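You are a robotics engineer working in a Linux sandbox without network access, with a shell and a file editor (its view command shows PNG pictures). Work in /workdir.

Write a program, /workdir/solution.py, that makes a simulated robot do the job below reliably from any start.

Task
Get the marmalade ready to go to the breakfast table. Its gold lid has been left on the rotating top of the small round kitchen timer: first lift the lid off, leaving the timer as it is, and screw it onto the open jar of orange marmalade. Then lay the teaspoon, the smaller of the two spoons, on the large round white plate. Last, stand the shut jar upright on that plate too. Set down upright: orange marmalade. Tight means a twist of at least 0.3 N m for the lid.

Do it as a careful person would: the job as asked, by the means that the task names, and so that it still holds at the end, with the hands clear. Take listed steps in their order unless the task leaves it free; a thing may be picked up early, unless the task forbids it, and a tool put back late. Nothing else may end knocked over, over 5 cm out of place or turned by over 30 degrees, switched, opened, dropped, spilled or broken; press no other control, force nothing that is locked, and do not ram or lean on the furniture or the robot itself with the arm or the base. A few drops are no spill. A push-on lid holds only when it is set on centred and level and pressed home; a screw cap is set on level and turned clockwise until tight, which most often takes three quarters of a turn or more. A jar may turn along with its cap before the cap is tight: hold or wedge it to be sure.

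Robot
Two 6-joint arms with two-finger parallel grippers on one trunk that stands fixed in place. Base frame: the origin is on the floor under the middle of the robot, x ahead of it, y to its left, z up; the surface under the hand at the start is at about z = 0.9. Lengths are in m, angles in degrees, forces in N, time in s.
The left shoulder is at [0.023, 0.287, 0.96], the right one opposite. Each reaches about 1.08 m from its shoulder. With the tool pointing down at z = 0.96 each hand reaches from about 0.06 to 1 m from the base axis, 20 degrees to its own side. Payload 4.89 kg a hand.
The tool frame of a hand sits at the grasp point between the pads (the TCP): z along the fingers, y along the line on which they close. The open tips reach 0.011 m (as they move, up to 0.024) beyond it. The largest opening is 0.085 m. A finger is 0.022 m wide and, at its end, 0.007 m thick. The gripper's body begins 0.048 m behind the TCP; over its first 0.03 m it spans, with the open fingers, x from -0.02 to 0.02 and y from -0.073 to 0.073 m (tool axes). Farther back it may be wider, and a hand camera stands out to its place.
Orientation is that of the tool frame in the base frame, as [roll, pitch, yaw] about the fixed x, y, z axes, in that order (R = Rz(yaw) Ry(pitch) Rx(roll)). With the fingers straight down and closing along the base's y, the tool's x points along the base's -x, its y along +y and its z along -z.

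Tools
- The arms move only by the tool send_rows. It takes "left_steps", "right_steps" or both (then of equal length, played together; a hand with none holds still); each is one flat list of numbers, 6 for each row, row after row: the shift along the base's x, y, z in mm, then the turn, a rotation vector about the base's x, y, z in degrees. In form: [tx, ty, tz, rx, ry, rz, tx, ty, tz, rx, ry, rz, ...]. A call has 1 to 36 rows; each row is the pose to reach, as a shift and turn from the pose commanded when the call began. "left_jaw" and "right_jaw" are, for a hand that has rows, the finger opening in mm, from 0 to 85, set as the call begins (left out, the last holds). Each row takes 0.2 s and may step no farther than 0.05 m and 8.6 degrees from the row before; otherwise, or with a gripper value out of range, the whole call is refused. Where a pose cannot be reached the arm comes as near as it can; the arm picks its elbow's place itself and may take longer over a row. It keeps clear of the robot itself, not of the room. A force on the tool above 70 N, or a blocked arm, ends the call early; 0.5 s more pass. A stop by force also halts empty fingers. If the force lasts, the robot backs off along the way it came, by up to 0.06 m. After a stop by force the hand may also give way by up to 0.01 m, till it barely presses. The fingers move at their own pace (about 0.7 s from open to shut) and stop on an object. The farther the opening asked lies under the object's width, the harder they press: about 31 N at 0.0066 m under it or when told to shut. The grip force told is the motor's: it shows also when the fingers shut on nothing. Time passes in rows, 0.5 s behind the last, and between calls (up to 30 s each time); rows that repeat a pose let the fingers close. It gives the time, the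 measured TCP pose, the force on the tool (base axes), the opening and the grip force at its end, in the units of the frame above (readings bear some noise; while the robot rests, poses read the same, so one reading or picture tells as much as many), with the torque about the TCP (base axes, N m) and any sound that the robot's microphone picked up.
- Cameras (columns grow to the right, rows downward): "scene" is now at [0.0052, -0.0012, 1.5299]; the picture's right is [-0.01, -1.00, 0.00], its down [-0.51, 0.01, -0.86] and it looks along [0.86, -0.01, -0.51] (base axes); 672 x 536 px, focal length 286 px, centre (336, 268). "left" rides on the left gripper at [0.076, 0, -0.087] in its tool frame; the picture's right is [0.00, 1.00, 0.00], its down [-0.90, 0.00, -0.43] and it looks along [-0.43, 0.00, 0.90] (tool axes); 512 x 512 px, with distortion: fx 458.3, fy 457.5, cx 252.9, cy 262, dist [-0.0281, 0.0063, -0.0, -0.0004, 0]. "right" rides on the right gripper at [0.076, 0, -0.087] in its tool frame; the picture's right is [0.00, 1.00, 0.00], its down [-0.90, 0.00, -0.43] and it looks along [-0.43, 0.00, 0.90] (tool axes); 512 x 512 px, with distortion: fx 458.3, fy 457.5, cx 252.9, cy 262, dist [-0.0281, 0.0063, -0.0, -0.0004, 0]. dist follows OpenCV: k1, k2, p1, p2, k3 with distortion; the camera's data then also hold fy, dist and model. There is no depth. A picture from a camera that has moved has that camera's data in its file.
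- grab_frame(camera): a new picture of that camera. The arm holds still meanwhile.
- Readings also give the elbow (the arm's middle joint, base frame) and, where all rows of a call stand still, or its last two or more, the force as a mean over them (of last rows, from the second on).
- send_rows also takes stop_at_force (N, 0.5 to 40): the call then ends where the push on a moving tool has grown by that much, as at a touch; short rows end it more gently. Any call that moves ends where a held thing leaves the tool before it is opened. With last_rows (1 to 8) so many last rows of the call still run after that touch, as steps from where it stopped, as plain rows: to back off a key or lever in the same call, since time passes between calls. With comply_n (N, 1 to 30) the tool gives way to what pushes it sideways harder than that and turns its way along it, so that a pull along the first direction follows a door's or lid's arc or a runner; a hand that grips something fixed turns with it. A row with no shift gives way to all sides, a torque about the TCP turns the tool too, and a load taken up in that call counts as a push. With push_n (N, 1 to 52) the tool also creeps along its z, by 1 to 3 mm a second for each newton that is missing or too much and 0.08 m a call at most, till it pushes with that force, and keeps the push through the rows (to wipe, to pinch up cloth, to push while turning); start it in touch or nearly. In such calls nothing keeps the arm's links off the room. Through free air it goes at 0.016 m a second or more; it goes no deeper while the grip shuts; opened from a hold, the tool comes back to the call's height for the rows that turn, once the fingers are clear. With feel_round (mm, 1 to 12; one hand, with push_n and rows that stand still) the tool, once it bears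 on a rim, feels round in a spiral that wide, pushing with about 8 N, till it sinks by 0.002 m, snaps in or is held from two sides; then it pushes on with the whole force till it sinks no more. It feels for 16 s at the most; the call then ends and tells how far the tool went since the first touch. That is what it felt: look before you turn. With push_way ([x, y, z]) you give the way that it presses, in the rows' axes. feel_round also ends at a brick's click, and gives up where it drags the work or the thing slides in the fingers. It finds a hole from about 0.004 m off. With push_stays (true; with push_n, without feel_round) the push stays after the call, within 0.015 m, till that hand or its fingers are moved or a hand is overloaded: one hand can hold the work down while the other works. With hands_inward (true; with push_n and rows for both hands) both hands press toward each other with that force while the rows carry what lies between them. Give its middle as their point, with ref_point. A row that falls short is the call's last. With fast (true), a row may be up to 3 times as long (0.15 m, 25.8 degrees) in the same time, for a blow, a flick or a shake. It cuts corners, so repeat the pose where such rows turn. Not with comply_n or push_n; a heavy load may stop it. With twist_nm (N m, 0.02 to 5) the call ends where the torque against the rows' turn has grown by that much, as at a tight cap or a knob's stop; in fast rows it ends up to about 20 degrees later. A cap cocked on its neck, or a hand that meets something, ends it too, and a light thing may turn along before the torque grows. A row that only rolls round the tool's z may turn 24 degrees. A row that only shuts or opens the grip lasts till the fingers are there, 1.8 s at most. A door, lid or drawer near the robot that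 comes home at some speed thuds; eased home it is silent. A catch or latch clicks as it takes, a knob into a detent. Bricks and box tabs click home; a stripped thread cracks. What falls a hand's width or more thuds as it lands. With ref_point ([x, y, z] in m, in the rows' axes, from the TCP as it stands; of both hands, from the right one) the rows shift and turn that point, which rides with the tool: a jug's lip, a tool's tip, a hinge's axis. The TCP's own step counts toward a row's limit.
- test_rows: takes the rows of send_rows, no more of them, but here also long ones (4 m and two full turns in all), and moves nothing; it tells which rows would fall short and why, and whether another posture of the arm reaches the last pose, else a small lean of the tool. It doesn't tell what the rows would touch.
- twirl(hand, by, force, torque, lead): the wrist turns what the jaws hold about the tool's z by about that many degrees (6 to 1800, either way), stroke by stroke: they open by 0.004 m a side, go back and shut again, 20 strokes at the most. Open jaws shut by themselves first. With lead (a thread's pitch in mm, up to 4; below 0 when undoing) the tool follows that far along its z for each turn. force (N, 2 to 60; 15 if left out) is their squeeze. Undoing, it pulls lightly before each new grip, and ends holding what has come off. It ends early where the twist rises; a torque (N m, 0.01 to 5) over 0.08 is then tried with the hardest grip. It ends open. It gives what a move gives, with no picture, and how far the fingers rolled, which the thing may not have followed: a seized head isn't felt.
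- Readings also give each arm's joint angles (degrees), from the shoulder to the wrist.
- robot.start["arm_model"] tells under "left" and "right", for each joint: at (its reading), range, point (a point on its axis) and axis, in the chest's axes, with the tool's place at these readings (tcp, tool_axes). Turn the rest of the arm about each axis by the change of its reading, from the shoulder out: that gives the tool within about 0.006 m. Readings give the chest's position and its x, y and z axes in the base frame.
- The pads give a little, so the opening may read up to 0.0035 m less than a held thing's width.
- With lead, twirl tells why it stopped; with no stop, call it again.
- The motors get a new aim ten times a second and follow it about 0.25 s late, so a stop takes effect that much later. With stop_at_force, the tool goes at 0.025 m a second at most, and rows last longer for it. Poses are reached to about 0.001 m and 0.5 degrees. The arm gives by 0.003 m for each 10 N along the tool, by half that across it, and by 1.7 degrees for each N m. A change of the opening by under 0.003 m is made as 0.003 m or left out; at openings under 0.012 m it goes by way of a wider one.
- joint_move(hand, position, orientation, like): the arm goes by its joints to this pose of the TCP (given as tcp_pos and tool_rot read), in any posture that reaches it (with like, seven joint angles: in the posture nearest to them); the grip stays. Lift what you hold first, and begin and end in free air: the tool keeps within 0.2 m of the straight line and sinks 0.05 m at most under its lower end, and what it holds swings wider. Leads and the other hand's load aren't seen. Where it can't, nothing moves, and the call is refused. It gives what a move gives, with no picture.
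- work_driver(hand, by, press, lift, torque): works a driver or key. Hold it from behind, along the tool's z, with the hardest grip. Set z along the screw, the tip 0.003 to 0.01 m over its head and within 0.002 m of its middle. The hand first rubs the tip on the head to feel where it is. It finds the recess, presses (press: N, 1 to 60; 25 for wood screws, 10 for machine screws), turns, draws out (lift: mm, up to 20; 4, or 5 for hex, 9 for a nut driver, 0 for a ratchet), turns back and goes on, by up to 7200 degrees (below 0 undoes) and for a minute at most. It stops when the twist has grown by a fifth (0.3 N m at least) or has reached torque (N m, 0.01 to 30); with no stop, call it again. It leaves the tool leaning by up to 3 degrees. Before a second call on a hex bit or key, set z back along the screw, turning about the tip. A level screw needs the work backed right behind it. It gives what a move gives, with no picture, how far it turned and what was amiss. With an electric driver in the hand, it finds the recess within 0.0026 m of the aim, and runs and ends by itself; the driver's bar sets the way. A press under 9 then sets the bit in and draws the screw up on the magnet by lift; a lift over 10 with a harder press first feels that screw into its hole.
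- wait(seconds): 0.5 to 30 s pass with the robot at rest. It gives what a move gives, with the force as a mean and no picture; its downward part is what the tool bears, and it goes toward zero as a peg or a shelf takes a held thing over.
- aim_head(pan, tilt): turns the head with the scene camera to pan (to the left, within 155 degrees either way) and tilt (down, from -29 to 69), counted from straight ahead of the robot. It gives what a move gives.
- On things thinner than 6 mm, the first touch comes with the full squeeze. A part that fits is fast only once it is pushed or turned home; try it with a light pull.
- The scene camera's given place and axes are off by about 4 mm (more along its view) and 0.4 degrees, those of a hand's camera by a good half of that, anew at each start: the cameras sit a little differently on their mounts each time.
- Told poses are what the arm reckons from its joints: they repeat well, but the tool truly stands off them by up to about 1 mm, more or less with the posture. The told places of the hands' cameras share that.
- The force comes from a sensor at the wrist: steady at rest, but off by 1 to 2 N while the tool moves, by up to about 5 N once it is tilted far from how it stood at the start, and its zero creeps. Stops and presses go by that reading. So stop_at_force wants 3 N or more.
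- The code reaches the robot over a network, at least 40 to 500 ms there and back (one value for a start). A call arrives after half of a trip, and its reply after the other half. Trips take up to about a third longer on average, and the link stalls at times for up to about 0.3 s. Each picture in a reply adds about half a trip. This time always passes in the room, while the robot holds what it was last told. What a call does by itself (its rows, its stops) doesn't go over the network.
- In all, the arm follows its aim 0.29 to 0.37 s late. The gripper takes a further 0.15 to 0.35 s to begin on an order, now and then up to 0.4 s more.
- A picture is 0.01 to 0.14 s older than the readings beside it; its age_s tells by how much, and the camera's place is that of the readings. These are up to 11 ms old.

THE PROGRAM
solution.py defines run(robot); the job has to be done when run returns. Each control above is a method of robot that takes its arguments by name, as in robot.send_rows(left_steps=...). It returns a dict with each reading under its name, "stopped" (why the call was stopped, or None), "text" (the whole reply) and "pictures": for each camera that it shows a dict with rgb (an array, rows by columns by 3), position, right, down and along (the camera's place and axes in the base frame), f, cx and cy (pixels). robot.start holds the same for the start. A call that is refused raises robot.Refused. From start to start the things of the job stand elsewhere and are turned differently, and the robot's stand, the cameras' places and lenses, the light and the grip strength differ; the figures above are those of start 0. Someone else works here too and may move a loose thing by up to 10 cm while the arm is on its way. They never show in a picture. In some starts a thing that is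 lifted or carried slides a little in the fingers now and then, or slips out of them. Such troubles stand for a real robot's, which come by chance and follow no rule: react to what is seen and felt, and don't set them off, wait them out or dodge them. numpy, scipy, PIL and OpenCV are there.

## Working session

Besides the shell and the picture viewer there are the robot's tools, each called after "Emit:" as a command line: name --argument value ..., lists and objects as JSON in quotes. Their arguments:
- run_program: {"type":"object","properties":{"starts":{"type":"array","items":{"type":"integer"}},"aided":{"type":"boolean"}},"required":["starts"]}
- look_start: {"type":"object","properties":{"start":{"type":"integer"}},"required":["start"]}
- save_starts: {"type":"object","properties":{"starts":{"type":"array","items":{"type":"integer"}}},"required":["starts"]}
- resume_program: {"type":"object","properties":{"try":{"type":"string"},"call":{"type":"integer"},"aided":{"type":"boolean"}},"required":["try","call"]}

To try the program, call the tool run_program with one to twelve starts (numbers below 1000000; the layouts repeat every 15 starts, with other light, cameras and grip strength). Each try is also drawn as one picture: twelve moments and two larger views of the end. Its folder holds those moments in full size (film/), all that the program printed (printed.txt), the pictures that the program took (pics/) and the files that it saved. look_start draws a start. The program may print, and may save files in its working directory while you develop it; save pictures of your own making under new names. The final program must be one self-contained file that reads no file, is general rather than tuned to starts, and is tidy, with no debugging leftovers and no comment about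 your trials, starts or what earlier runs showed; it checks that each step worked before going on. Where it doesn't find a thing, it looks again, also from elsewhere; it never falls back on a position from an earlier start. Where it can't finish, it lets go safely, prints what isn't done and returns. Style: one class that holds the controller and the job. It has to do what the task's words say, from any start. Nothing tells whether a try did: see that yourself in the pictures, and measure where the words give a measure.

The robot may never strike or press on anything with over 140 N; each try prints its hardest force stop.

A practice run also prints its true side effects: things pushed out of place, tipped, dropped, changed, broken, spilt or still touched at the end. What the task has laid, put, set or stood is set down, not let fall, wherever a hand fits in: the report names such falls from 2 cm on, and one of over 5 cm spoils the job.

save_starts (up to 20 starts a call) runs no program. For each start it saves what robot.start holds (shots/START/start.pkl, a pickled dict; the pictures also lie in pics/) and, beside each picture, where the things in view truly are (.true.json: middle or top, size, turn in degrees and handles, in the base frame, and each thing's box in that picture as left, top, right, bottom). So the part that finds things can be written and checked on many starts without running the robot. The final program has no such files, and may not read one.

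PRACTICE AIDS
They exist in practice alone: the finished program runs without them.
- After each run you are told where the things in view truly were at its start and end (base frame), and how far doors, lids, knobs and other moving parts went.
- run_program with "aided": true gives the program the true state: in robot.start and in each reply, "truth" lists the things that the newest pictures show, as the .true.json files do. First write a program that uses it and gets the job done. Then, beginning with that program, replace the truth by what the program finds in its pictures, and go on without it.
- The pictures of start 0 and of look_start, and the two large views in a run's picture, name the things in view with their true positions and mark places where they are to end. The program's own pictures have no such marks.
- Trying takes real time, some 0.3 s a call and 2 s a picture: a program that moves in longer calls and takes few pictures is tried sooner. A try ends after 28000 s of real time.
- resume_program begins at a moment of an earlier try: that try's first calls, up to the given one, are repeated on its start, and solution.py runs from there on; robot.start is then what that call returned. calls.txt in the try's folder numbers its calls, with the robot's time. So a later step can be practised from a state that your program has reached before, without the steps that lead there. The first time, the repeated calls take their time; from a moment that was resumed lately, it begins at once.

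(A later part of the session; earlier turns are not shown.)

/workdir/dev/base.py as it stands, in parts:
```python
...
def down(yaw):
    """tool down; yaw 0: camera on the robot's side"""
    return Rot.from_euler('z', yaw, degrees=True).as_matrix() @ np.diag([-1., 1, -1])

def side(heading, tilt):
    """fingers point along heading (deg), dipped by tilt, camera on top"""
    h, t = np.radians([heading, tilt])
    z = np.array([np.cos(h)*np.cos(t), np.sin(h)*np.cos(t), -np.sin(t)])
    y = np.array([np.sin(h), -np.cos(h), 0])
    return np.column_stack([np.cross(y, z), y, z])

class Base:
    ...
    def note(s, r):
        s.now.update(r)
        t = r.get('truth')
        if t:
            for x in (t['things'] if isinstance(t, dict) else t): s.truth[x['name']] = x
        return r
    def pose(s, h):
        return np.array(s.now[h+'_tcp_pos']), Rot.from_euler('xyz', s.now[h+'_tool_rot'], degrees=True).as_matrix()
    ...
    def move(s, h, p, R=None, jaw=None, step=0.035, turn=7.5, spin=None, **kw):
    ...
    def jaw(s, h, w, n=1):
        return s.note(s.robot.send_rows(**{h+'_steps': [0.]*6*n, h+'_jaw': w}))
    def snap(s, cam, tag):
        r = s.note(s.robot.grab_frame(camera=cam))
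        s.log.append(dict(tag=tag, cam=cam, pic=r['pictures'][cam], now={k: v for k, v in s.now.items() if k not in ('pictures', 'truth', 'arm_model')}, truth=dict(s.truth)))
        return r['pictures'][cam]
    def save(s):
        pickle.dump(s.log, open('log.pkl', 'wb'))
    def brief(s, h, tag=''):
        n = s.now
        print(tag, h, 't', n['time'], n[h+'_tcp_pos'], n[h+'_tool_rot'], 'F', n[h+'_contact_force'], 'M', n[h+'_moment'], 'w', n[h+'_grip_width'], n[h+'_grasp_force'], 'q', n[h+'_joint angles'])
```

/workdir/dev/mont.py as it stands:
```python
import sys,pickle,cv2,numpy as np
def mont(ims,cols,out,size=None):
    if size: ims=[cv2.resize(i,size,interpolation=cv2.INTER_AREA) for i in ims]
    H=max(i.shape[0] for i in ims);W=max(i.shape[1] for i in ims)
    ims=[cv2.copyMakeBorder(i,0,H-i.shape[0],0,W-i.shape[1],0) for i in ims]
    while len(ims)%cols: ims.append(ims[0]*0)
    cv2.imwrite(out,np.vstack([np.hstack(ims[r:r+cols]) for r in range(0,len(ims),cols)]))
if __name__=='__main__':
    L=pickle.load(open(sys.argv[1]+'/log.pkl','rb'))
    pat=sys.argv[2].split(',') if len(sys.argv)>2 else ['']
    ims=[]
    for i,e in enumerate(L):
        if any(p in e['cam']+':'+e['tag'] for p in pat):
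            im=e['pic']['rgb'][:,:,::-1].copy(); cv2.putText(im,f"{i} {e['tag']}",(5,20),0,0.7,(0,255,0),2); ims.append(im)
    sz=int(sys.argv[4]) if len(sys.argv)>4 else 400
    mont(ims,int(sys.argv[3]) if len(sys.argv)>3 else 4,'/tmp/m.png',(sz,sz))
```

View /tmp/m.png

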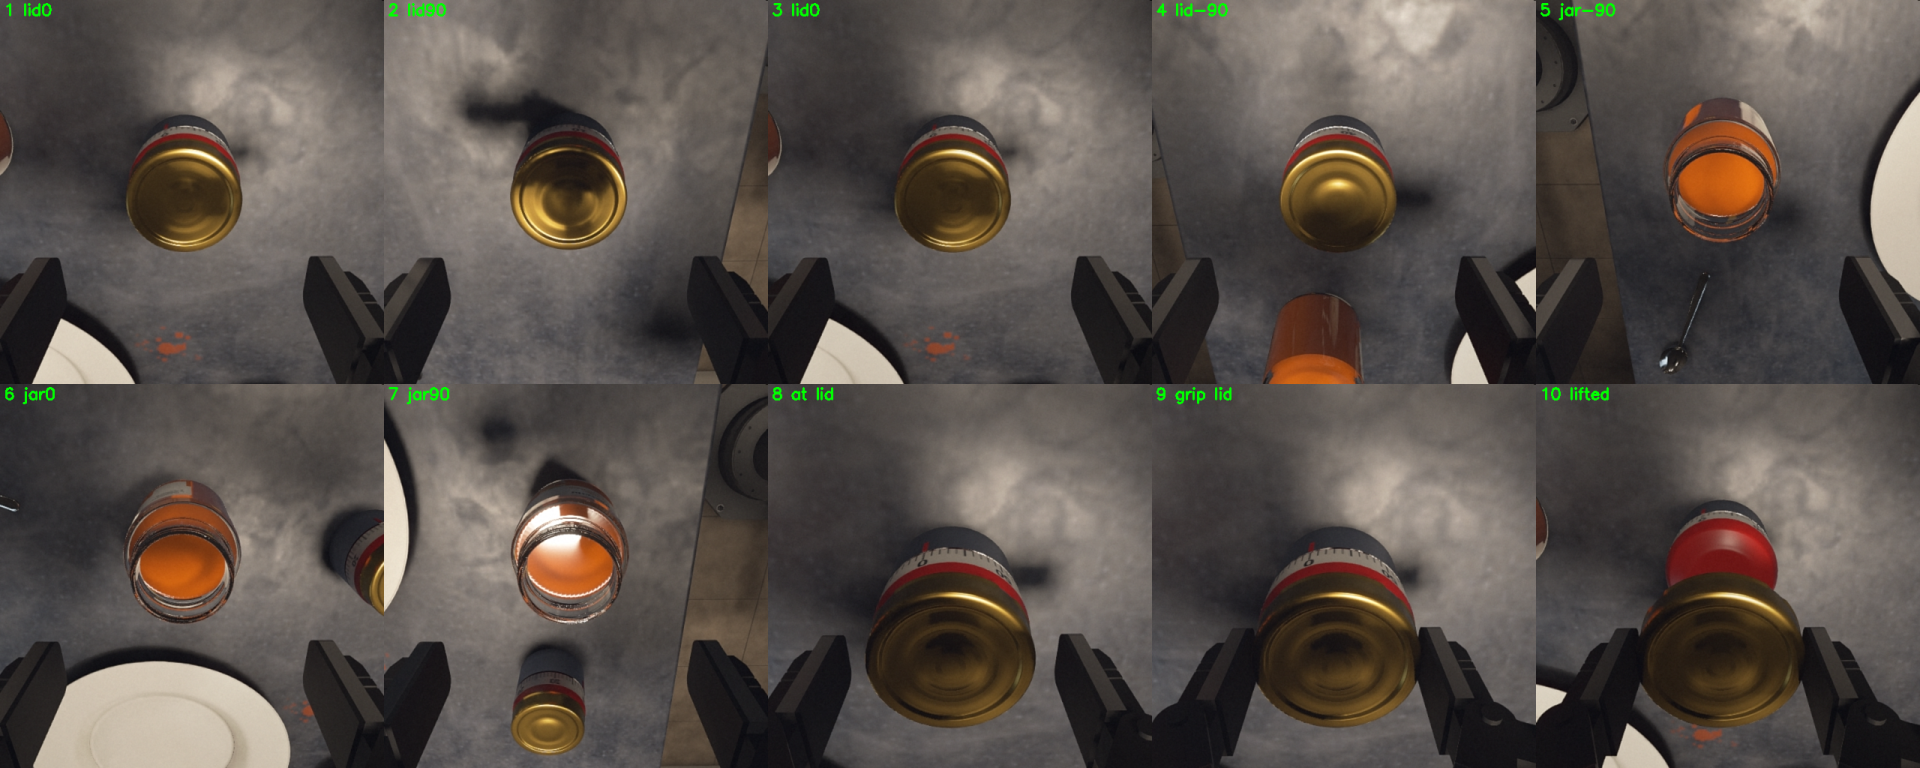

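```bash
cd /workdir; python3 - <<'E'
import pickle,cv2,numpy as np,sys
sys.path.insert(0,'dev')
from mont import mont
L=pickle.load(open('runs/002_start0/log.pkl','rb'))
ims=[cv2.resize(L[i]['pic']['rgb'][110:340,130:360,::-1],None,fx=2.7,fy=2.7,interpolation=cv2.INTER_CUBIC) for i in (5,6,7)]
mont(ims,3,'/tmp/m.png')
E
```

```text
(no output)
```

View /tmp/m.png

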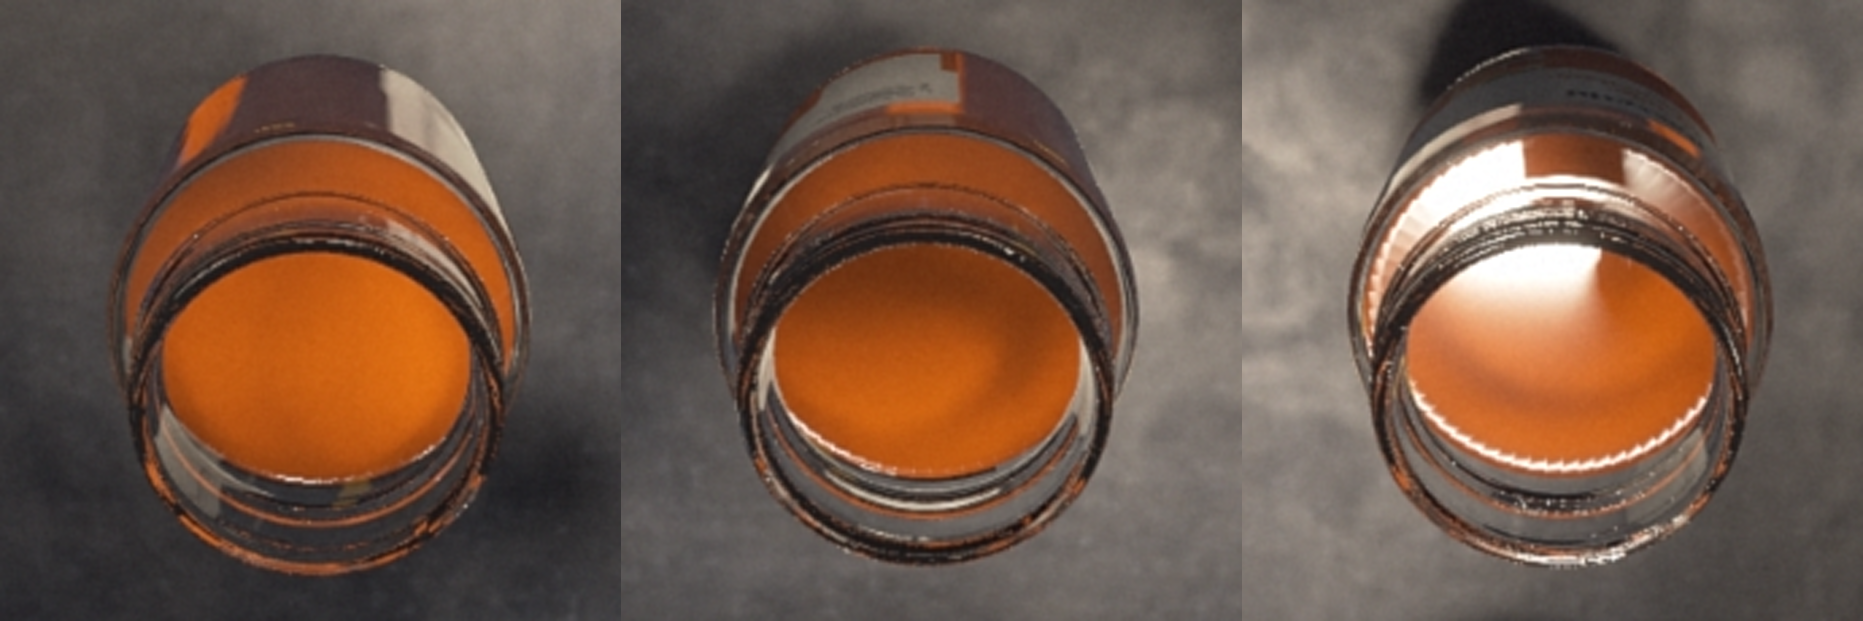

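```bash
cd /workdir; cat > dev/e2.py <<'E'
def run(robot):
    s = Base(robot)
    lid = np.array(s.truth['lid']['centre']); jar = np.array(s.truth['orange marmalade jar']['centre'])
    s.note(robot.aim_head(pan=0, tilt=45))
    R = side(70, 15); g = np.array([jar[0], jar[1], 0.94])
    pre = g - 0.09*R[:, 2]
    s.move('right', pre + [0, 0, 0.1], R); s.brief('right')
    s.move('right', pre, R); s.brief('right'); s.snap('right', 'pre')
    s.move('right', g, R, step=0.015, stop_at_force=5); s.brief('right'); s.snap('right', 'at')
    s.jaw('right', 0); s.brief('right'); s.snap('right', 'grip')
    s.move('left', [lid[0], lid[1], 1.04], down(90))
    s.move('left', [lid[0], lid[1], 0.980], down(90), jaw=75)
    s.move('left', [lid[0], lid[1], 0.980], down(90))
    s.jaw('left', 0); s.brief('left')
    s.move('left', [lid[0], lid[1], 1.05], down(90)); s.snap('left', 'lifted')
    s.move('left', [jar[0], jar[1], 1.05], down(90)); s.snap('left', 'over'); s.snap('right', 'over'); s.snap('scene', 'over')
    print(s.truth['lid'], s.truth['orange marmalade jar'])
    s.move('left', [jar[0], jar[1], 1.03], down(90)); s.brief('left'); s.snap('right', 'over')
    s.move('left', [jar[0], jar[1], 1.0], down(90), step=0.002, stop_at_force=5); s.brief('left', 'touch'); s.snap('right', 'touch')
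    print(s.truth['lid'], s.truth['orange marmalade jar'])
    for k in range(8):
        rows = [[0, 0, 0, 0, 0, -7.5*(i+1)] for i in range(4)]
        r = s.note(robot.send_rows(left_steps=[float(v) for v in np.ravel(rows)], push_n=8, twist_nm=0.5))
        s.brief('left', str(r['stopped'])); s.brief('right')
        s.snap('right', f'turn{k}')
        print(s.truth['lid'], s.truth['orange marmalade jar']['yaw'])
        if r['stopped']: break
    print(r['text'])
    s.snap('scene', 'end')
    s.save()
E
cat dev/base.py dev/e2.py > solution.py
```

```text
(no output)
```

Emit:
run_program --starts '[0]' --aided true

```text
start 0: the program ran to its end; ended at 39 s after 39 calls; force stops 0; side effects: jam is still touched; jam/cap is still touched; picture: runs/003_start0/film.png
truly, at the start (base frame, m): orange marmalade jar middle [0.6, -0.013, 0.951], turned 6.0 degrees; teaspoon middle [0.561, -0.205, 0.907], turned -109.0 degrees; dinner plate middle [0.85, -0.04, 0.912], turned -90.0 degrees; kitchen timer middle [0.619, 0.137, 0.917], turned -70.0 degrees; lid middle [0.619, 0.137, 0.964], turned -70.0 degrees; dial middle [0.619, 0.137, 0.948], turned to 0.0 degrees (shut 0.0, open 355.0); cutlery drawer middle [0.709, 0.15, 0.754], slid to 0.0 (shut 0.0, open 0.4); cereal bowl middle [0.915, 0.215, 0.934], turned -90.0 degrees; mug middle [0.84, -0.37, 0.947], turned -125.0 degrees
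truly, at the end (base frame, m): orange marmalade jar middle [0.601, -0.012, 0.951], turned -21.0 degrees; teaspoon middle [0.561, -0.205, 0.907], turned -109.0 degrees; dinner plate middle [0.85, -0.04, 0.912], turned -90.0 degrees; kitchen timer middle [0.618, 0.137, 0.917], turned -70.0 degrees; lid middle [0.601, -0.012, 1.002], turned 51.0 degrees; dial middle [0.618, 0.137, 0.948], turned to 0.0 degrees (shut 0.0, open 355.0); cutlery drawer middle [0.709, 0.15, 0.754], slid to 0.0 (shut 0.0, open 0.4); cereal bowl middle [0.915, 0.215, 0.934], turned -90.0 degrees; mug middle [0.84, -0.37, 0.947], turned -125.0 degrees; utensil drawer middle [0.708, 0.15, 0.6], slid to 0.0 (shut 0.0, open 0.4)
truly, parts that move: dial turns from 0 (shut) to 355 (open) degrees: 0 at the start, 0 to 0 on the way, 0 at the end; cutlery drawer slides from 0 (shut) to 400 (open) mm: 0 at the start, 0 to 0 on the way, 0 at the end; utensil drawer slides from 0 (shut) to 400 (open) mm: 0 at the start, 0 to 0 on the way, 0 at the end
.3, 69.5] F [4.4, 3.1, -0.8] M [-0.03, 0.04, 0.51] w 0.0 18.4 q [0.2, 34.2, 0.0, 126.2, 213.6, 25.1, 145.9]
{'name': 'lid', 'centre': [0.6, -0.012, 1.005], 'size': [0.061, 0.061, 0.014], 'yaw': 141.0, 'tilt': 6, 'foot_top_z': [0.994, 1.016]} -6.0
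None left t 35.2 [0.6008, -0.0134, 1.0193] [179.9, 0.0, 90.5] F [1.9, -0.7, 4.6] M [-0.21, 0.01, 0.03] w 0.0608 31.0 q [27.6, 27.4, 0.0, 73.9, 101.3, 90.0, -61.9]
 right t 35.2 [0.5706, -0.065, 0.9607] [-179.8, -75.3, 69.5] F [4.2, 2.7, -1.1] M [0.0, 0.04, 0.55] w 0.0 18.5 q [0.2, 34.2, 0.0, 126.3, 213.6, 25.0, 145.9]
{'name': 'lid', 'centre': [0.601, -0.012, 1.002], 'size': [0.061, 0.061, 0.014], 'yaw': 111.0, 'tilt': 0, 'foot_top_z': [0.995, 1.01]} -20.0
None left t 36.8 [0.6004, -0.0133, 1.019] [179.9, 0.0, 60.2] F [0.1, -1.6, 7.2] M [0.02, 0.14, 0.04] w 0.0608 30.5 q [27.5, 27.3, 0.0, 74.0, 101.4, 89.9, -92.3]
 right t 36.8 [0.5706, -0.0649, 0.9608] [-179.9, -75.3, 69.6] F [3.7, 2.7, -0.5] M [-0.01, 0.02, 0.52] w 0.0 18.4 q [0.2, 34.2, 0.0, 126.3, 213.6, 25.0, 145.9]
{'name': 'lid', 'centre': [0.601, -0.012, 1.002], 'size': [0.061, 0.061, 0.014], 'yaw': 81.0, 'tilt': 0, 'foot_top_z': [0.995, 1.009]} -21.0
None left t 38.4 [0.6003, -0.0135, 1.0185] [-179.9, -0.2, 30.4] F [-1.0, 1.2, 7.4] M [0.02, 0.1, 0.04] w 0.0608 30.8 q [27.7, 27.4, 0.0, 74.0, 101.4, 90.2, -121.9]
 right t 38.4 [0.5707, -0.065, 0.9607] [-179.8, -75.3, 69.5] F [4.1, 2.2, -0.7] M [-0.04, 0.06, 0.53] w 0.0 18.4 q [0.2, 34.2, 0.0, 126.3, 213.6, 25.0, 145.9]
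{'name': 'lid', 'centre': [0.601, -0.012, 1.002], 'size': [0.061, 0.061, 0.014], 'yaw': 51.0, 'tilt': 0, 'foot_top_z': [0.995, 1.009]} -21.0
time: 38.4
left_tcp_pos: [0.6003, -0.0135, 1.0185]
left_tool_rot: [-179.9, -0.2, 30.4]
left_contact_force: [-1.0, 1.2, 7.4]
left_moment: [0.02, 0.1, 0.04]
left_grip_width: 0.0608
left_grasp_force: 30.8
left_joint angles: [27.7, 27.4, 0.0, 74.0, 101.4, 90.2, -121.9]
left_elbow: [0.2301, 0.323, 1.337]
right_tcp_pos: [0.5707, -0.065, 0.9607]
right_tool_rot: [-179.8, -75.3, 69.5]
right_contact_force: [4.1, 2.2, -0.7]
right_moment: [-0.04, 0.06, 0.53]
right_grip_width: 0.0
right_grasp_force: 18.4
right_joint angles: [0.2, 34.2, 0.0, 126.3, 213.6, 25.0, 145.9]
right_elbow: [0.2989, -0.412, 1.3119]
left joints allow a turn about the tool's z of: [50.0, -290.0]
chest position: [-0.0002, 0.0002, 0.96]
chest axes: [[1.0, 0.0, 0.0002], [0.0, 1.0, 0.0], [-0.0002, 0.0, 1.0]]
head pan, tilt: [0.0, 45.0]
hardest press of base, trunk or arm so far: 74 N
stops so far: 1
```

```bash
cd /workdir; head -c 3000 runs/003_start0/printed.txt; python3 dev/mont.py runs/003_start0 pre,at,grip,over,touch,turn7,end 5 384
```

```text
 right t 5.3 [0.57, -0.0948, 1.0631] [179.9, -74.6, 70.0] F [4.5, 2.5, -0.8] M [0.01, 0.03, 0.57] w 0.0852 0.1 q [-3.8, 15.8, 0.0, 127.2, 188.6, 22.3, 137.8]
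 right t 6.6 [0.5703, -0.0952, 0.9634] [-179.7, -75.3, 69.6] F [4.7, 2.9, -1.2] M [0.04, 0.02, 0.61] w 0.0852 0.0 q [-3.9, 31.6, 0.0, 129.0, 207.2, 21.7, 138.8]
STOP stopped in row 4 (right hand): the arm was blocked (forearm on something outside); the commanded pose is now the measured one
 right t 9.9 [0.571, -0.0647, 0.9605] [-179.8, -75.3, 69.4] F [4.9, 2.9, -1.1] M [0.05, 0.06, 0.58] w 0.0852 0.1 q [0.3, 34.3, 0.0, 126.2, 213.7, 25.1, 146.0]
 right t 11.9 [0.5707, -0.0649, 0.9607] [-179.8, -75.3, 69.5] F [4.2, 1.8, -0.7] M [0.05, 0.06, 0.59] w 0.0 21.5 q [0.2, 34.2, 0.0, 126.2, 213.7, 25.0, 145.9]
STOP stopped in row 2 (right hand): the held thing left the tool; the commanded pose is now the measured one
 left t 19.6 [0.6187, 0.1369, 0.9807] [-179.8, 0.1, -90.1] F [-0.8, 0.5, 2.5] M [-0.04, -0.07, -0.04] w 0.0608 30.7 q [14.6, 19.8, 0.0, 90.7, 110.7, 90.2, 104.5]
{'name': 'lid', 'centre': [0.6, -0.013, 1.033], 'size': [0.061, 0.061, 0.014], 'yaw': -70.0, 'tilt': 0, 'foot_top_z': [1.026, 1.04]} {'name': 'orange marmalade jar', 'centre': [0.598, -0.01, 0.951], 'size': [0.072, 0.072, 0.103], 'yaw': -1.0, 'tilt': 0, 'foot_top_z': [0.9, 1.003]}
 left t 23.7 [0.5995, -0.0129, 1.03] [-179.7, 0.0, -89.6] F [-0.4, 0.4, 0.4] M [-0.09, -0.03, 0.01] w 0.0608 31.0 q [27.6, 26.8, 0.0, 73.1, 100.2, 90.2, 118.1]
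STOP stopped in row 4 (left hand): the force on the tool changed by as much as was asked; the commanded pose now lies on the row's line, as far along as the tool got
touch left t 25.2 [0.5996, -0.0131, 1.0271] [-179.7, 0.0, -89.6] F [-0.1, 0.2, 0.9] M [-0.03, 0.08, 0.01] w 0.0608 30.8 q [27.6, 26.9, 0.0, 73.5, 100.6, 90.2, 118.1]
{'name': 'lid', 'centre': [0.6, -0.013, 1.01], 'size': [0.061, 0.061, 0.014], 'yaw': -70.0, 'tilt': 0, 'foot_top_z': [1.003, 1.017]} {'name': 'orange marmalade jar', 'centre': [0.598, -0.01, 0.951], 'size': [0.072, 0.072, 0.103], 'yaw': -1.0, 'tilt': 0, 'foot_top_z': [0.9, 1.003]}
None left t 27.2 [0.6002, -0.0137, 1.0266] [179.9, -0.2, -119.7] F [-0.8, -1.7, 8.1] M [0.09, 0.11, 0.05] w 0.0608 30.5 q [27.5, 27.2, 0.0, 73.0, 100.1, 89.8, 87.8]
 right t 27.2 [0.5706, -0.0649, 0.9608] [-179.8, -75.3, 69.5] F [4.4, 3.0, -0.9] M [0.0, 0.03, 0.52] w 0.0 18.8 q [0.2, 34.2, 0.0, 126.2, 213.6, 25.1, 145.9]
{'name': 'lid', 'centre': [0.6, -0.014, 1.01], 'size': [0.061, 0.061, 0.014], 'yaw': -100.0, 'tilt': 0, 'foot_top_z': [1.003, 1.017]} -1.0
None left t 28.9 [0.5998, -0.0137, 1.0267] [-179.9, -0.1, -149.7] F [-1.1, -1.5, 8.2] M [0.04, 0.05, 0.03] w 0.0608 30.8 q [27.5, 27.1, 0.0, 73.2, 100.2, 89.8, 57.9]
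 right t 28.9 [0.5706, -0.0649, 0.9608] [-179.8, -75.3, 69.5] F [4.7, 3.1, -0.8] M [-0.01, 0.06, 0.55] w 0.0 18.6 q [0.2, 34.2, 0.0, 126.2, 213.6, 25.1, 145.9]
{'name': 'lid', 'centre': [0.599, -0.013, 1.01], 'size': [0.061, 0.061, 0.014], 'yaw': -130.0, 'tilt': 0, 'foot_top_z
```

View /workdir/runs/003_start0/film.png

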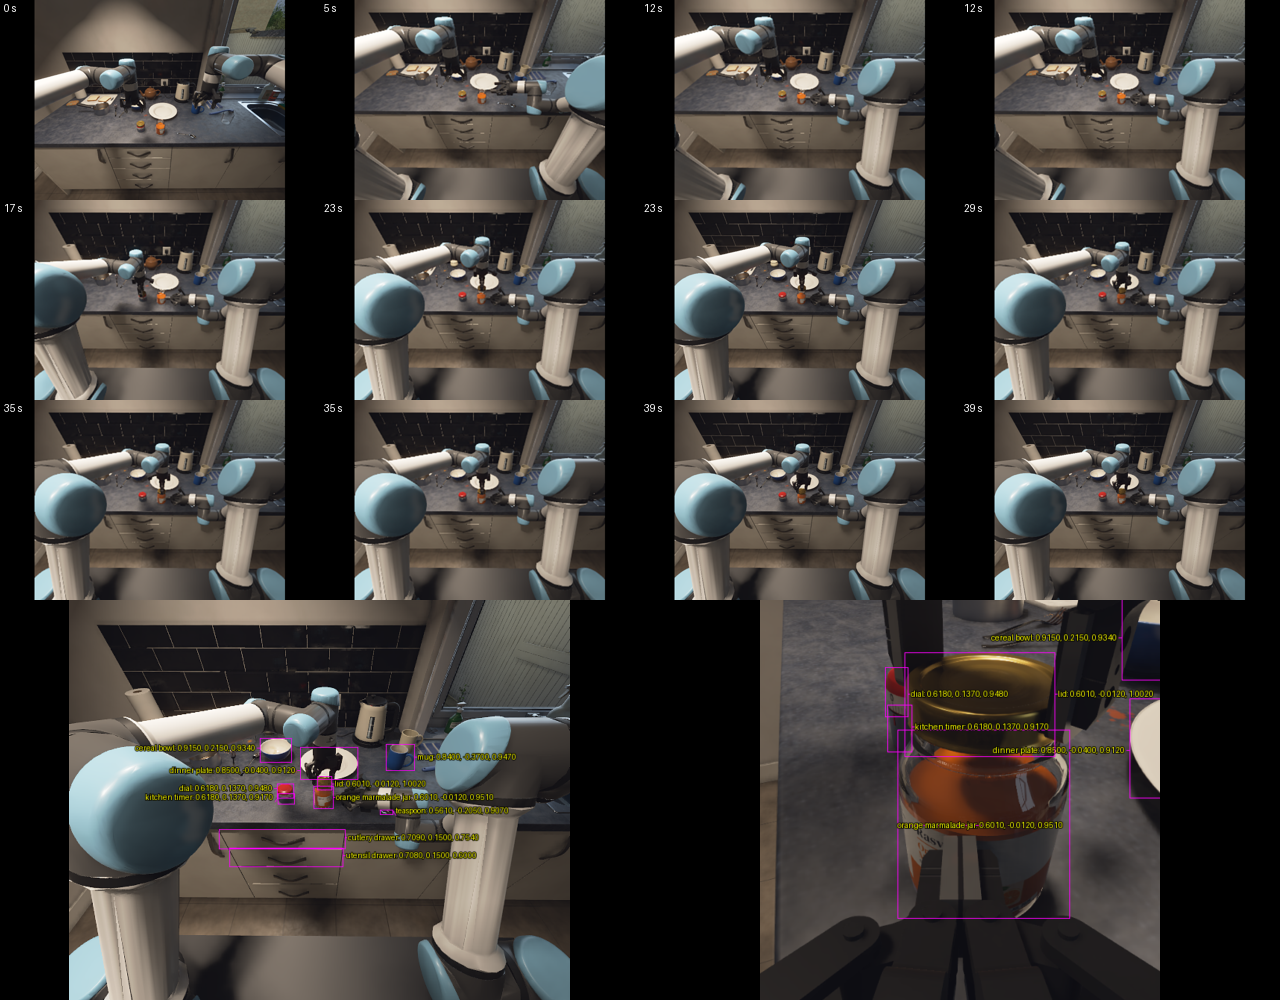

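```bash
cd /workdir; cat > dev/e3.py <<'E'
def hold_pose(g, tilt):
    heading = 90
    for _ in range(10):
        w = (g - 0.242*side(heading, tilt)[:, 2])[:2] - [0.06, -0.42]
        pan = np.degrees(np.arctan2(w[1], w[0]) - np.arcsin(0.133/np.hypot(*w)))
        heading = 0.5*heading + 0.5*(pan + 90)
    return side(heading, tilt)
def run(robot):
    s = Base(robot)
    lid = np.array(s.truth['lid']['centre']); jar = np.array(s.truth['orange marmalade jar']['centre'])
    s.note(robot.aim_head(pan=0, tilt=45))
    g = np.array([jar[0], jar[1], 0.938]); R = hold_pose(g, 13); g -= 0.003*R[:, 2]
    pre = g - 0.08*R[:, 2]
    s.move('right', pre + [0, 0, 0.1], R); s.brief('right')
    s.move('right', pre, R); s.brief('right'); s.snap('right', 'pre')
    s.move('right', g, R, step=0.015, stop_at_force=5); s.brief('right'); s.snap('right', 'at')
    s.jaw('right', 0); s.brief('right'); s.snap('right', 'grip')
    for yaw in (0, 90):
        s.move('left', [jar[0], jar[1], 1.13], down(yaw)); s.snap('left', 'held')
    s.move('left', [jar[0]+0.02, jar[1]-0.02, 1.13], down(140)); s.snap('left', 'held')
    s.move('left', [lid[0], lid[1], 1.10], down(90))
    s.move('left', [lid[0], lid[1], 1.04], down(90))
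    s.move('left', [lid[0], lid[1], 0.980], down(90), jaw=75)
    s.move('left', [lid[0], lid[1], 0.980], down(90))
    s.jaw('left', 0); s.brief('left')
    s.move('left', [lid[0], lid[1], 1.05], down(90)); s.snap('left', 'lifted')
    jar = np.array(s.truth['orange marmalade jar']['centre'])
    s.move('left', [jar[0], jar[1], 1.05], down(90)); s.snap('left', 'over'); s.snap('right', 'over'); s.snap('scene', 'over')
    print(s.truth['lid'], s.truth['orange marmalade jar'])
    s.move('left', [jar[0], jar[1], 1.03], down(90)); s.brief('left'); s.snap('right', 'over')
    s.move('left', [jar[0], jar[1], 1.0], down(90), step=0.002, stop_at_force=5); s.brief('left', 'touch'); s.snap('right', 'touch')
    print(s.truth['lid'], s.truth['orange marmalade jar'])
    rows = [[0, 0, 0, 0, 0, -7.5*(i+1)] for i in range(36)]
    print(robot.test_rows(left_steps=[float(v) for v in np.ravel(rows)])['text'])
    s.save()
E
cat dev/base.py dev/e3.py > solution.py
```

```text
(no output)
```

Emit:
run_program --starts '[0]' --aided true

```text
start 0: the program ran to its end; ended at 34 s after 30 calls; force stops 0; side effects: jam is still touched; jam/cap is still touched; picture: runs/004_start0/film.png
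truly, at the start (base frame, m): orange marmalade jar middle [0.6, -0.013, 0.951], turned 6.0 degrees; teaspoon middle [0.561, -0.205, 0.907], turned -109.0 degrees; dinner plate middle [0.85, -0.04, 0.912], turned -90.0 degrees; kitchen timer middle [0.619, 0.137, 0.917], turned -70.0 degrees; lid middle [0.619, 0.137, 0.964], turned -70.0 degrees; dial middle [0.619, 0.137, 0.948], turned to 0.0 degrees (shut 0.0, open 355.0); cutlery drawer middle [0.709, 0.15, 0.754], slid to 0.0 (shut 0.0, open 0.4); cereal bowl middle [0.915, 0.215, 0.934], turned -90.0 degrees; mug middle [0.84, -0.37, 0.947], turned -125.0 degrees
truly, at the end (base frame, m): orange marmalade jar middle [0.599, -0.013, 0.951], turned 6.0 degrees; teaspoon middle [0.561, -0.205, 0.907], turned -109.0 degrees; dinner plate middle [0.85, -0.04, 0.912], turned -90.0 degrees; kitchen timer middle [0.619, 0.137, 0.917], turned -70.0 degrees; lid middle [0.599, -0.013, 1.002], turned -59.0 degrees; dial middle [0.619, 0.137, 0.948], turned to 0.0 degrees (shut 0.0, open 355.0); cutlery drawer middle [0.709, 0.15, 0.754], slid to 0.0 (shut 0.0, open 0.4); cereal bowl middle [0.915, 0.215, 0.934], turned -90.0 degrees; utensil drawer middle [0.708, 0.15, 0.6], slid to 0.0 (shut 0.0, open 0.4); mug middle [0.84, -0.37, 0.947], turned -125.0 degrees; spoon middle [0.855, 0.335, 0.909], turned -16.0 degrees
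truly, parts that move: dial turns from 0 (shut) to 355 (open) degrees: 0 at the start, 0 to 0 on the way, 0 at the end; cutlery drawer slides from 0 (shut) to 400 (open) mm: 0 at the start, 0 to 0 on the way, 0 at the end; utensil drawer slides from 0 (shut) to 400 (open) mm: 0 at the start, 0 to 0 on the way, 0 at the end
 right t 5.1 [0.606, -0.0941, 1.0566] [-179.3, -76.9, 93.3] F [4.0, 2.8, -0.9] M [0.02, 0.03, 0.69] w 0.0852 0.1 q [-4.4, 18.1, 0.0, 102.5, 88.2, 15.5, 56.8]
 right t 6.4 [0.6052, -0.0935, 0.9565] [-179.7, -77.0, 93.7] F [4.2, 2.8, -0.8] M [0.03, 0.03, 0.72] w 0.0852 0.0 q [-4.4, 26.5, 0.0, 108.2, 102.5, 15.4, 56.9]
 right t 10.3 [0.5994, -0.0159, 0.9384] [178.4, -77.3, 95.5] F [4.1, 3.0, -0.8] M [0.03, 0.04, 0.69] w 0.0852 0.1 q [3.5, 33.8, 0.0, 110.6, 143.0, 12.7, 88.2]
 right t 12.3 [0.5996, -0.0161, 0.9385] [178.6, -77.3, 95.2] F [4.0, 2.8, -0.3] M [0.02, 0.05, 0.64] w 0.0712 30.9 q [3.5, 33.8, 0.0, 110.6, 142.9, 12.7, 88.2]
 left t 27.3 [0.6192, 0.1373, 0.9807] [-179.9, -0.2, -89.8] F [0.0, 0.2, 0.5] M [-0.01, 0.03, -0.01] w 0.0608 30.7 q [14.4, 19.9, 0.0, 90.6, 110.7, 89.8, 104.6]
{'name': 'lid', 'centre': [0.599, -0.013, 1.033], 'size': [0.061, 0.061, 0.014], 'yaw': -59.0, 'tilt': 0, 'foot_top_z': [1.026, 1.04]} {'name': 'orange marmalade jar', 'centre': [0.599, -0.013, 0.951], 'size': [0.072, 0.072, 0.103], 'yaw': 6.0, 'tilt': 0, 'foot_top_z': [0.9, 1.003]}
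 left t 31.3 [0.5987, -0.0133, 1.0303] [-179.9, 0.0, -90.2] F [0.2, 0.0, -0.2] M [-0.04, 0.04, 0.0] w 0.0608 30.9 q [27.6, 26.8, 0.0, 73.0, 99.9, 90.0, 117.4]
STOP stopped in row 9 (left hand): the force on the tool changed by as much as was asked; the commanded pose now lies on the row's line, as far along as the tool got
touch left t 33.7 [0.5996, -0.0129, 1.0194] [180.0, 0.0, -90.2] F [0.0, 0.1, 0.5] M [-0.05, 0.0, 0.02] w 0.0608 30.5 q [27.6, 27.2, 0.0, 74.1, 101.3, 90.0, 117.4]
{'name': 'lid', 'centre': [0.599, -0.013, 1.002], 'size': [0.061, 0.061, 0.014], 'yaw': -59.0, 'tilt': 0, 'foot_top_z': [0.995, 1.01]} {'name': 'orange marmalade jar', 'centre': [0.599, -0.013, 0.951], 'size': [0.072, 0.072, 0.103], 'yaw': 6.0, 'tilt': 0, 'foot_top_z': [0.9, 1.003]}
every row is in reach
```

```bash
cd /workdir; python3 dev/mont.py runs/004_start0 "" 5 384
```

```text
(no output)
```

View /tmp/m.png

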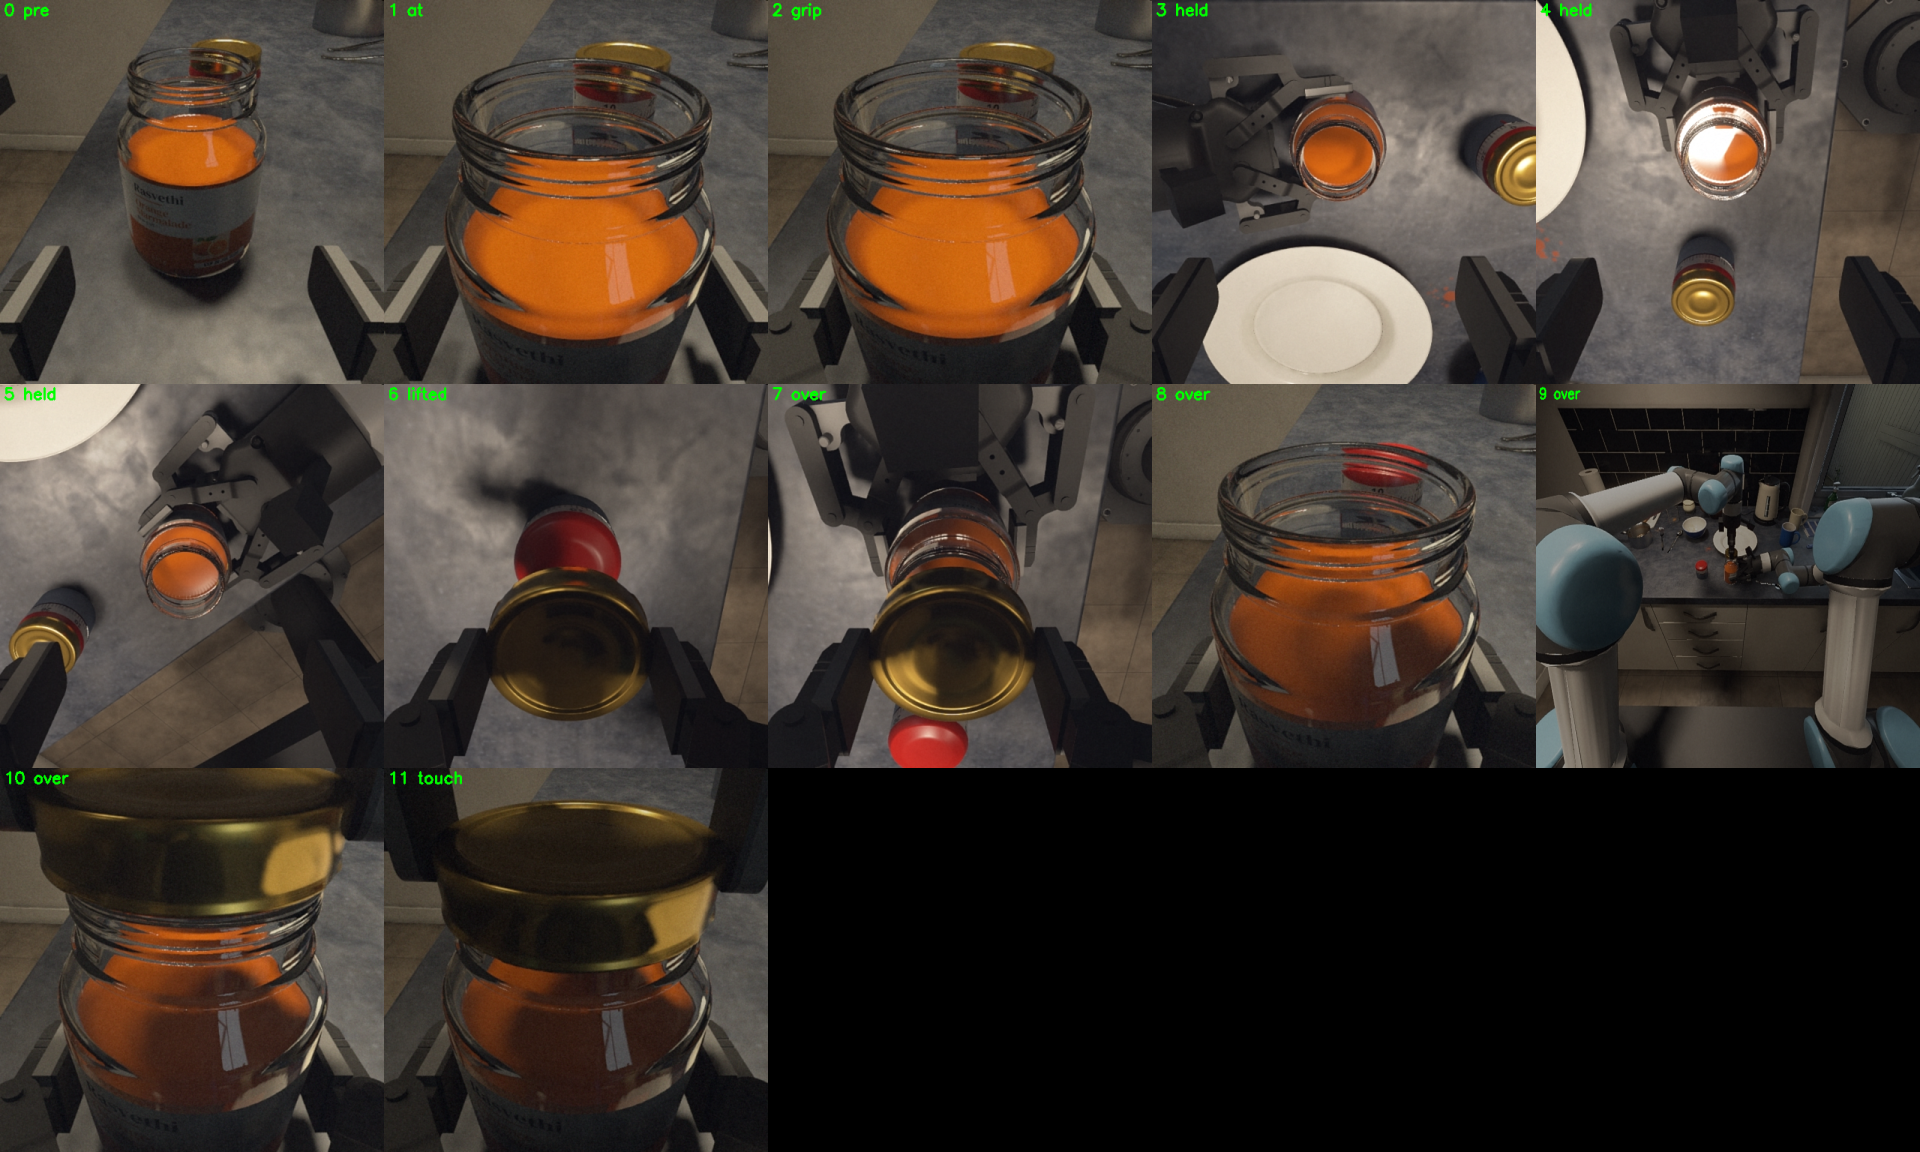

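```bash
cd /workdir; tail -4 runs/004_start0/calls.txt | cut -c1-200; cat > dev/e4.py <<'E'
def run(robot):
    s = Base(robot)
    for k in range(9):
        rows = [[0, 0, 0, 0, 0, -7.5*(i+1)] for i in range(4)]
        r = s.note(robot.send_rows(left_steps=[float(v) for v in np.ravel(rows)], push_n=8, twist_nm=0.5))
        s.brief('left', str(r['stopped'])); print('    R', s.now['right_contact_force'], s.now['right_moment'], s.now['right_tcp_pos'])
        s.snap('right', f'turn{k}')
        print('    ', s.truth['lid']['centre'], s.truth['lid']['yaw'], s.truth['lid']['tilt'], s.truth['orange marmalade jar']['yaw'])
        if r['stopped']: break
    if not r['stopped']:
        s.jaw('left', 72); p, R = s.pose('left')
        s.move('left', p, spin=180); s.jaw('left', 0)
        for k in range(6):
            rows = [[0, 0, 0, 0, 0, -7.5*(i+1)] for i in range(4)]
            r = s.note(robot.send_rows(left_steps=[float(v) for v in np.ravel(rows)], push_n=8, twist_nm=0.5))
            s.brief('left', str(r['stopped'])); print('    R', s.now['right_contact_force'], s.now['right_moment'], s.now['right_tcp_pos'])
            s.snap('right', f'turn{k}')
            print('    ', s.truth['lid']['centre'], s.truth['lid']['yaw'], s.truth['lid']['tilt'], s.truth['orange marmalade jar']['yaw'])
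            if r['stopped']: break
    s.save()
E
cat dev/base.py dev/e4.py > solution.py
```

```text
27 31.4 s grab_frame
28 33.7 s send_rows
29 33.8 s grab_frame
30 33.9 s test_rows
```

Emit:
resume_program --try "004_start0" --call 30 --aided true

```text
start 0: the program ran to its end; ended at 59 s after 23 calls; force stops 0; side effects: jam is still touched; jam/cap is still touched; picture: runs/005_start0/film.png
truly, at the start (base frame, m): orange marmalade jar middle [0.6, -0.013, 0.951], turned 6.0 degrees; teaspoon middle [0.561, -0.205, 0.907], turned -109.0 degrees; dinner plate middle [0.85, -0.04, 0.912], turned -90.0 degrees; kitchen timer middle [0.619, 0.137, 0.917], turned -70.0 degrees; lid middle [0.619, 0.137, 0.964], turned -70.0 degrees; dial middle [0.619, 0.137, 0.948], turned to 0.0 degrees (shut 0.0, open 355.0); cutlery drawer middle [0.709, 0.15, 0.754], slid to 0.0 (shut 0.0, open 0.4); cereal bowl middle [0.915, 0.215, 0.934], turned -90.0 degrees; mug middle [0.84, -0.37, 0.947], turned -125.0 degrees
truly, at the end (base frame, m): orange marmalade jar middle [0.599, -0.013, 0.952], turned 4.0 degrees; teaspoon middle [0.561, -0.205, 0.907], turned -109.0 degrees; dinner plate middle [0.85, -0.04, 0.912], turned -90.0 degrees; kitchen timer middle [0.619, 0.137, 0.917], turned -70.0 degrees; lid middle [0.599, -0.013, 1.0], turned 28.0 degrees; dial middle [0.619, 0.137, 0.948], turned to 0.0 degrees (shut 0.0, open 355.0); cutlery drawer middle [0.709, 0.15, 0.754], slid to 0.0 (shut 0.0, open 0.4); cereal bowl middle [0.915, 0.215, 0.934], turned -90.0 degrees; utensil drawer middle [0.708, 0.15, 0.6], slid to 0.0 (shut 0.0, open 0.4); mug middle [0.84, -0.37, 0.947], turned -125.0 degrees; spoon middle [0.855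, 0.335, 0.909], turned -16.0 degrees
truly, parts that move: dial turns from 0 (shut) to 355 (open) degrees: 0 at the start, 0 to 0 on the way, 0 at the end; cutlery drawer slides from 0 (shut) to 400 (open) mm: 0 at the start, 0 to 0 on the way, 0 at the end; utensil drawer slides from 0 (shut) to 400 (open) mm: 0 at the start, 0 to 0 on the way, 0 at the end
9.9, 0.4, -149.8] F [1.1, 0.9, 8.7] M [-0.08, 0.03, 0.01] w 0.0608 30.4 q [27.7, 27.2, 0.0, 74.3, 101.8, 90.3, 57.9]
    R [4.6, 3.4, -0.9] [0.21, 0.14, 0.63] [0.5994, -0.0161, 0.9386]
     [0.599, -0.013, 1.002] -119.0 0 6.0
None left t 38.6 [0.6, -0.0134, 1.0185] [-179.9, 0.5, -179.8] F [1.6, -1.0, 8.2] M [-0.13, -0.11, 0.06] w 0.0604 30.9 q [27.7, 27.1, 0.0, 74.5, 102.0, 90.2, 27.9]
    R [4.0, 3.5, -1.0] [0.17, 0.08, 0.61] [0.5994, -0.0161, 0.9386]
     [0.599, -0.013, 1.002] -149.0 0 6.0
None left t 40.2 [0.6001, -0.0142, 1.0184] [-179.9, 0.5, 150.2] F [1.9, -1.9, 7.2] M [-0.08, -0.14, 0.09] w 0.0604 30.7 q [27.6, 27.1, 0.0, 74.5, 102.0, 89.9, -2.2]
    R [3.9, 3.1, -0.9] [0.0, 0.07, 0.69] [0.5994, -0.0161, 0.9385]
     [0.599, -0.013, 1.001] -180.0 0 6.0
None left t 41.7 [0.5999, -0.0144, 1.0181] [-179.9, 0.4, 120.1] F [-0.1, -2.2, 7.7] M [-0.16, 0.01, 0.05] w 0.0604 30.1 q [27.5, 27.2, 0.0, 74.3, 101.8, 89.7, -32.4]
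    R [4.0, 3.9, -1.0] [0.13, 0.11, 0.66] [0.5994, -0.0161, 0.9385]
     [0.599, -0.013, 1.001] 150.0 0 6.0
None left t 43.4 [0.5996, -0.014, 1.0181] [-179.8, 0.5, 90.0] F [-0.7, -3.6, 8.1] M [-0.14, 0.08, 0.05] w 0.0604 30.0 q [27.5, 27.3, 0.0, 74.2, 101.5, 89.5, -62.5]
    R [4.3, 4.2, -1.0] [-0.02, 0.05, 0.64] [0.5994, -0.0159, 0.9386]
     [0.599, -0.013, 1.001] 120.0 0 6.0
None left t 45.3 [0.5992, -0.0141, 1.0177] [-179.9, 0.3, 60.0] F [-0.3, -2.2, 8.4] M [0.03, 0.13, 0.06] w 0.0604 30.2 q [27.6, 27.3, 0.0, 74.1, 101.3, 89.7, -92.4]
    R [4.3, 4.1, -0.9] [0.09, 0.09, 0.66] [0.5994, -0.016, 0.9386]
     [0.599, -0.013, 1.0] 90.0 0 6.0
None left t 46.9 [0.5987, -0.0137, 1.0172] [-179.9, 0.2, 30.2] F [-1.0, -1.3, 9.4] M [-0.01, 0.1, 0.06] w 0.0604 30.4 q [27.6, 27.3, 0.0, 74.1, 101.3, 89.9, -122.2]
    R [4.7, 3.0, -0.7] [0.13, 0.13, 0.63] [0.5995, -0.0159, 0.9386]
     [0.599, -0.013, 1.0] 60.0 0 6.0
None left t 48.5 [0.5986, -0.0135, 1.017] [-179.8, 0.2, 0.8] F [-3.4, -2.6, 7.8] M [0.02, 0.06, 0.53] w 0.0604 30.2 q [27.7, 27.4, 0.0, 74.0, 101.2, 90.1, -151.6]
    R [5.2, 9.3, -0.8] [0.09, 0.17, 0.25] [0.5993, -0.016, 0.9386]
     [0.599, -0.013, 1.0] 31.0 0 5.0
stopped in row 3 (left hand): the torque grew by the amount asked; the commanded pose is now the measured one left t 59.0 [0.5986, -0.0131, 1.0136] [-179.7, 0.1, 176.4] F [-1.8, 2.5, 0.4] M [-0.01, -0.06, -0.48] w 0.0608 30.5 q [27.5, 27.2, 0.0, 75.1, 102.4, 89.8, 23.9]
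    R [5.1, -0.3, -0.9] [0.14, 0.15, 1.15] [0.5994, -0.0168, 0.9387]
     [0.599, -0.013, 1.0] 28.0 0 4.0
```

```bash
cd /workdir; sed -n '28,50p' runs/005_start0/calls.txt | tr '\n' ';'; cat > dev/e5.py <<'E'
def run(robot):
    s = Base(robot)
    for k in range(22):
        r = s.note(robot.send_rows(left_steps=[0, 0, 0, 0, 0, -(5 if k < 3 else 1.5)]))
        print(s.now['left_tool_rot'], s.now['left_tcp_pos'][2], s.now['left_contact_force'], s.now['left_moment'][2], 'R', s.now['right_moment'][2])
        if s.now['left_moment'][2] > 1.0: break
    s.snap('right', 'x')
    print('    ', s.truth['lid']['centre'], s.truth['lid']['yaw'], s.truth['lid']['tilt'], s.truth['orange marmalade jar']['yaw'])
    for k in range(3):
        r = s.note(robot.wait(seconds=1)); print(s.now['left_moment'][2], 'R', s.now['right_moment'][2])
    r = s.jaw('left', 75); print(r['text'][:300])
    s.snap('right', 'x')
    print('    ', s.truth['lid']['centre'], s.truth['lid']['yaw'], s.truth['lid']['tilt'], s.truth['orange marmalade jar']['yaw'])
    p, R = s.pose('left'); s.move('left', p, spin=90)
    r = robot.twirl(hand='left', by=90, torque=0.5, lead=3); print(r['text'])
    s.snap('right', 'x')
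    print('    ', s.truth['lid']['centre'], s.truth['lid']['yaw'], s.truth['lid']['tilt'], s.truth['orange marmalade jar']['yaw'])
    s.save()
E
cat dev/base.py dev/e5.py > solution.py
```

```text
28 33.7 s send_rows;29 33.8 s grab_frame;30 33.9 s test_rows;31 35.4 s send_rows;32 35.5 s grab_frame;33 37.0 s send_rows;34 37.1 s grab_frame;35 38.6 s send_rows;36 38.6 s grab_frame;37 40.2 s send_rows;38 40.2 s grab_frame;39 41.7 s send_rows;40 41.8 s grab_frame;41 43.4 s send_rows;42 43.5 s grab_frame;43 45.3 s send_rows;44 45.4 s grab_frame;45 46.9 s send_rows;46 47.0 s grab_frame;47 48.5 s send_rows;48 48.5 s grab_frame;49 50.3 s send_rows;50 55.8 s send_rows;
```

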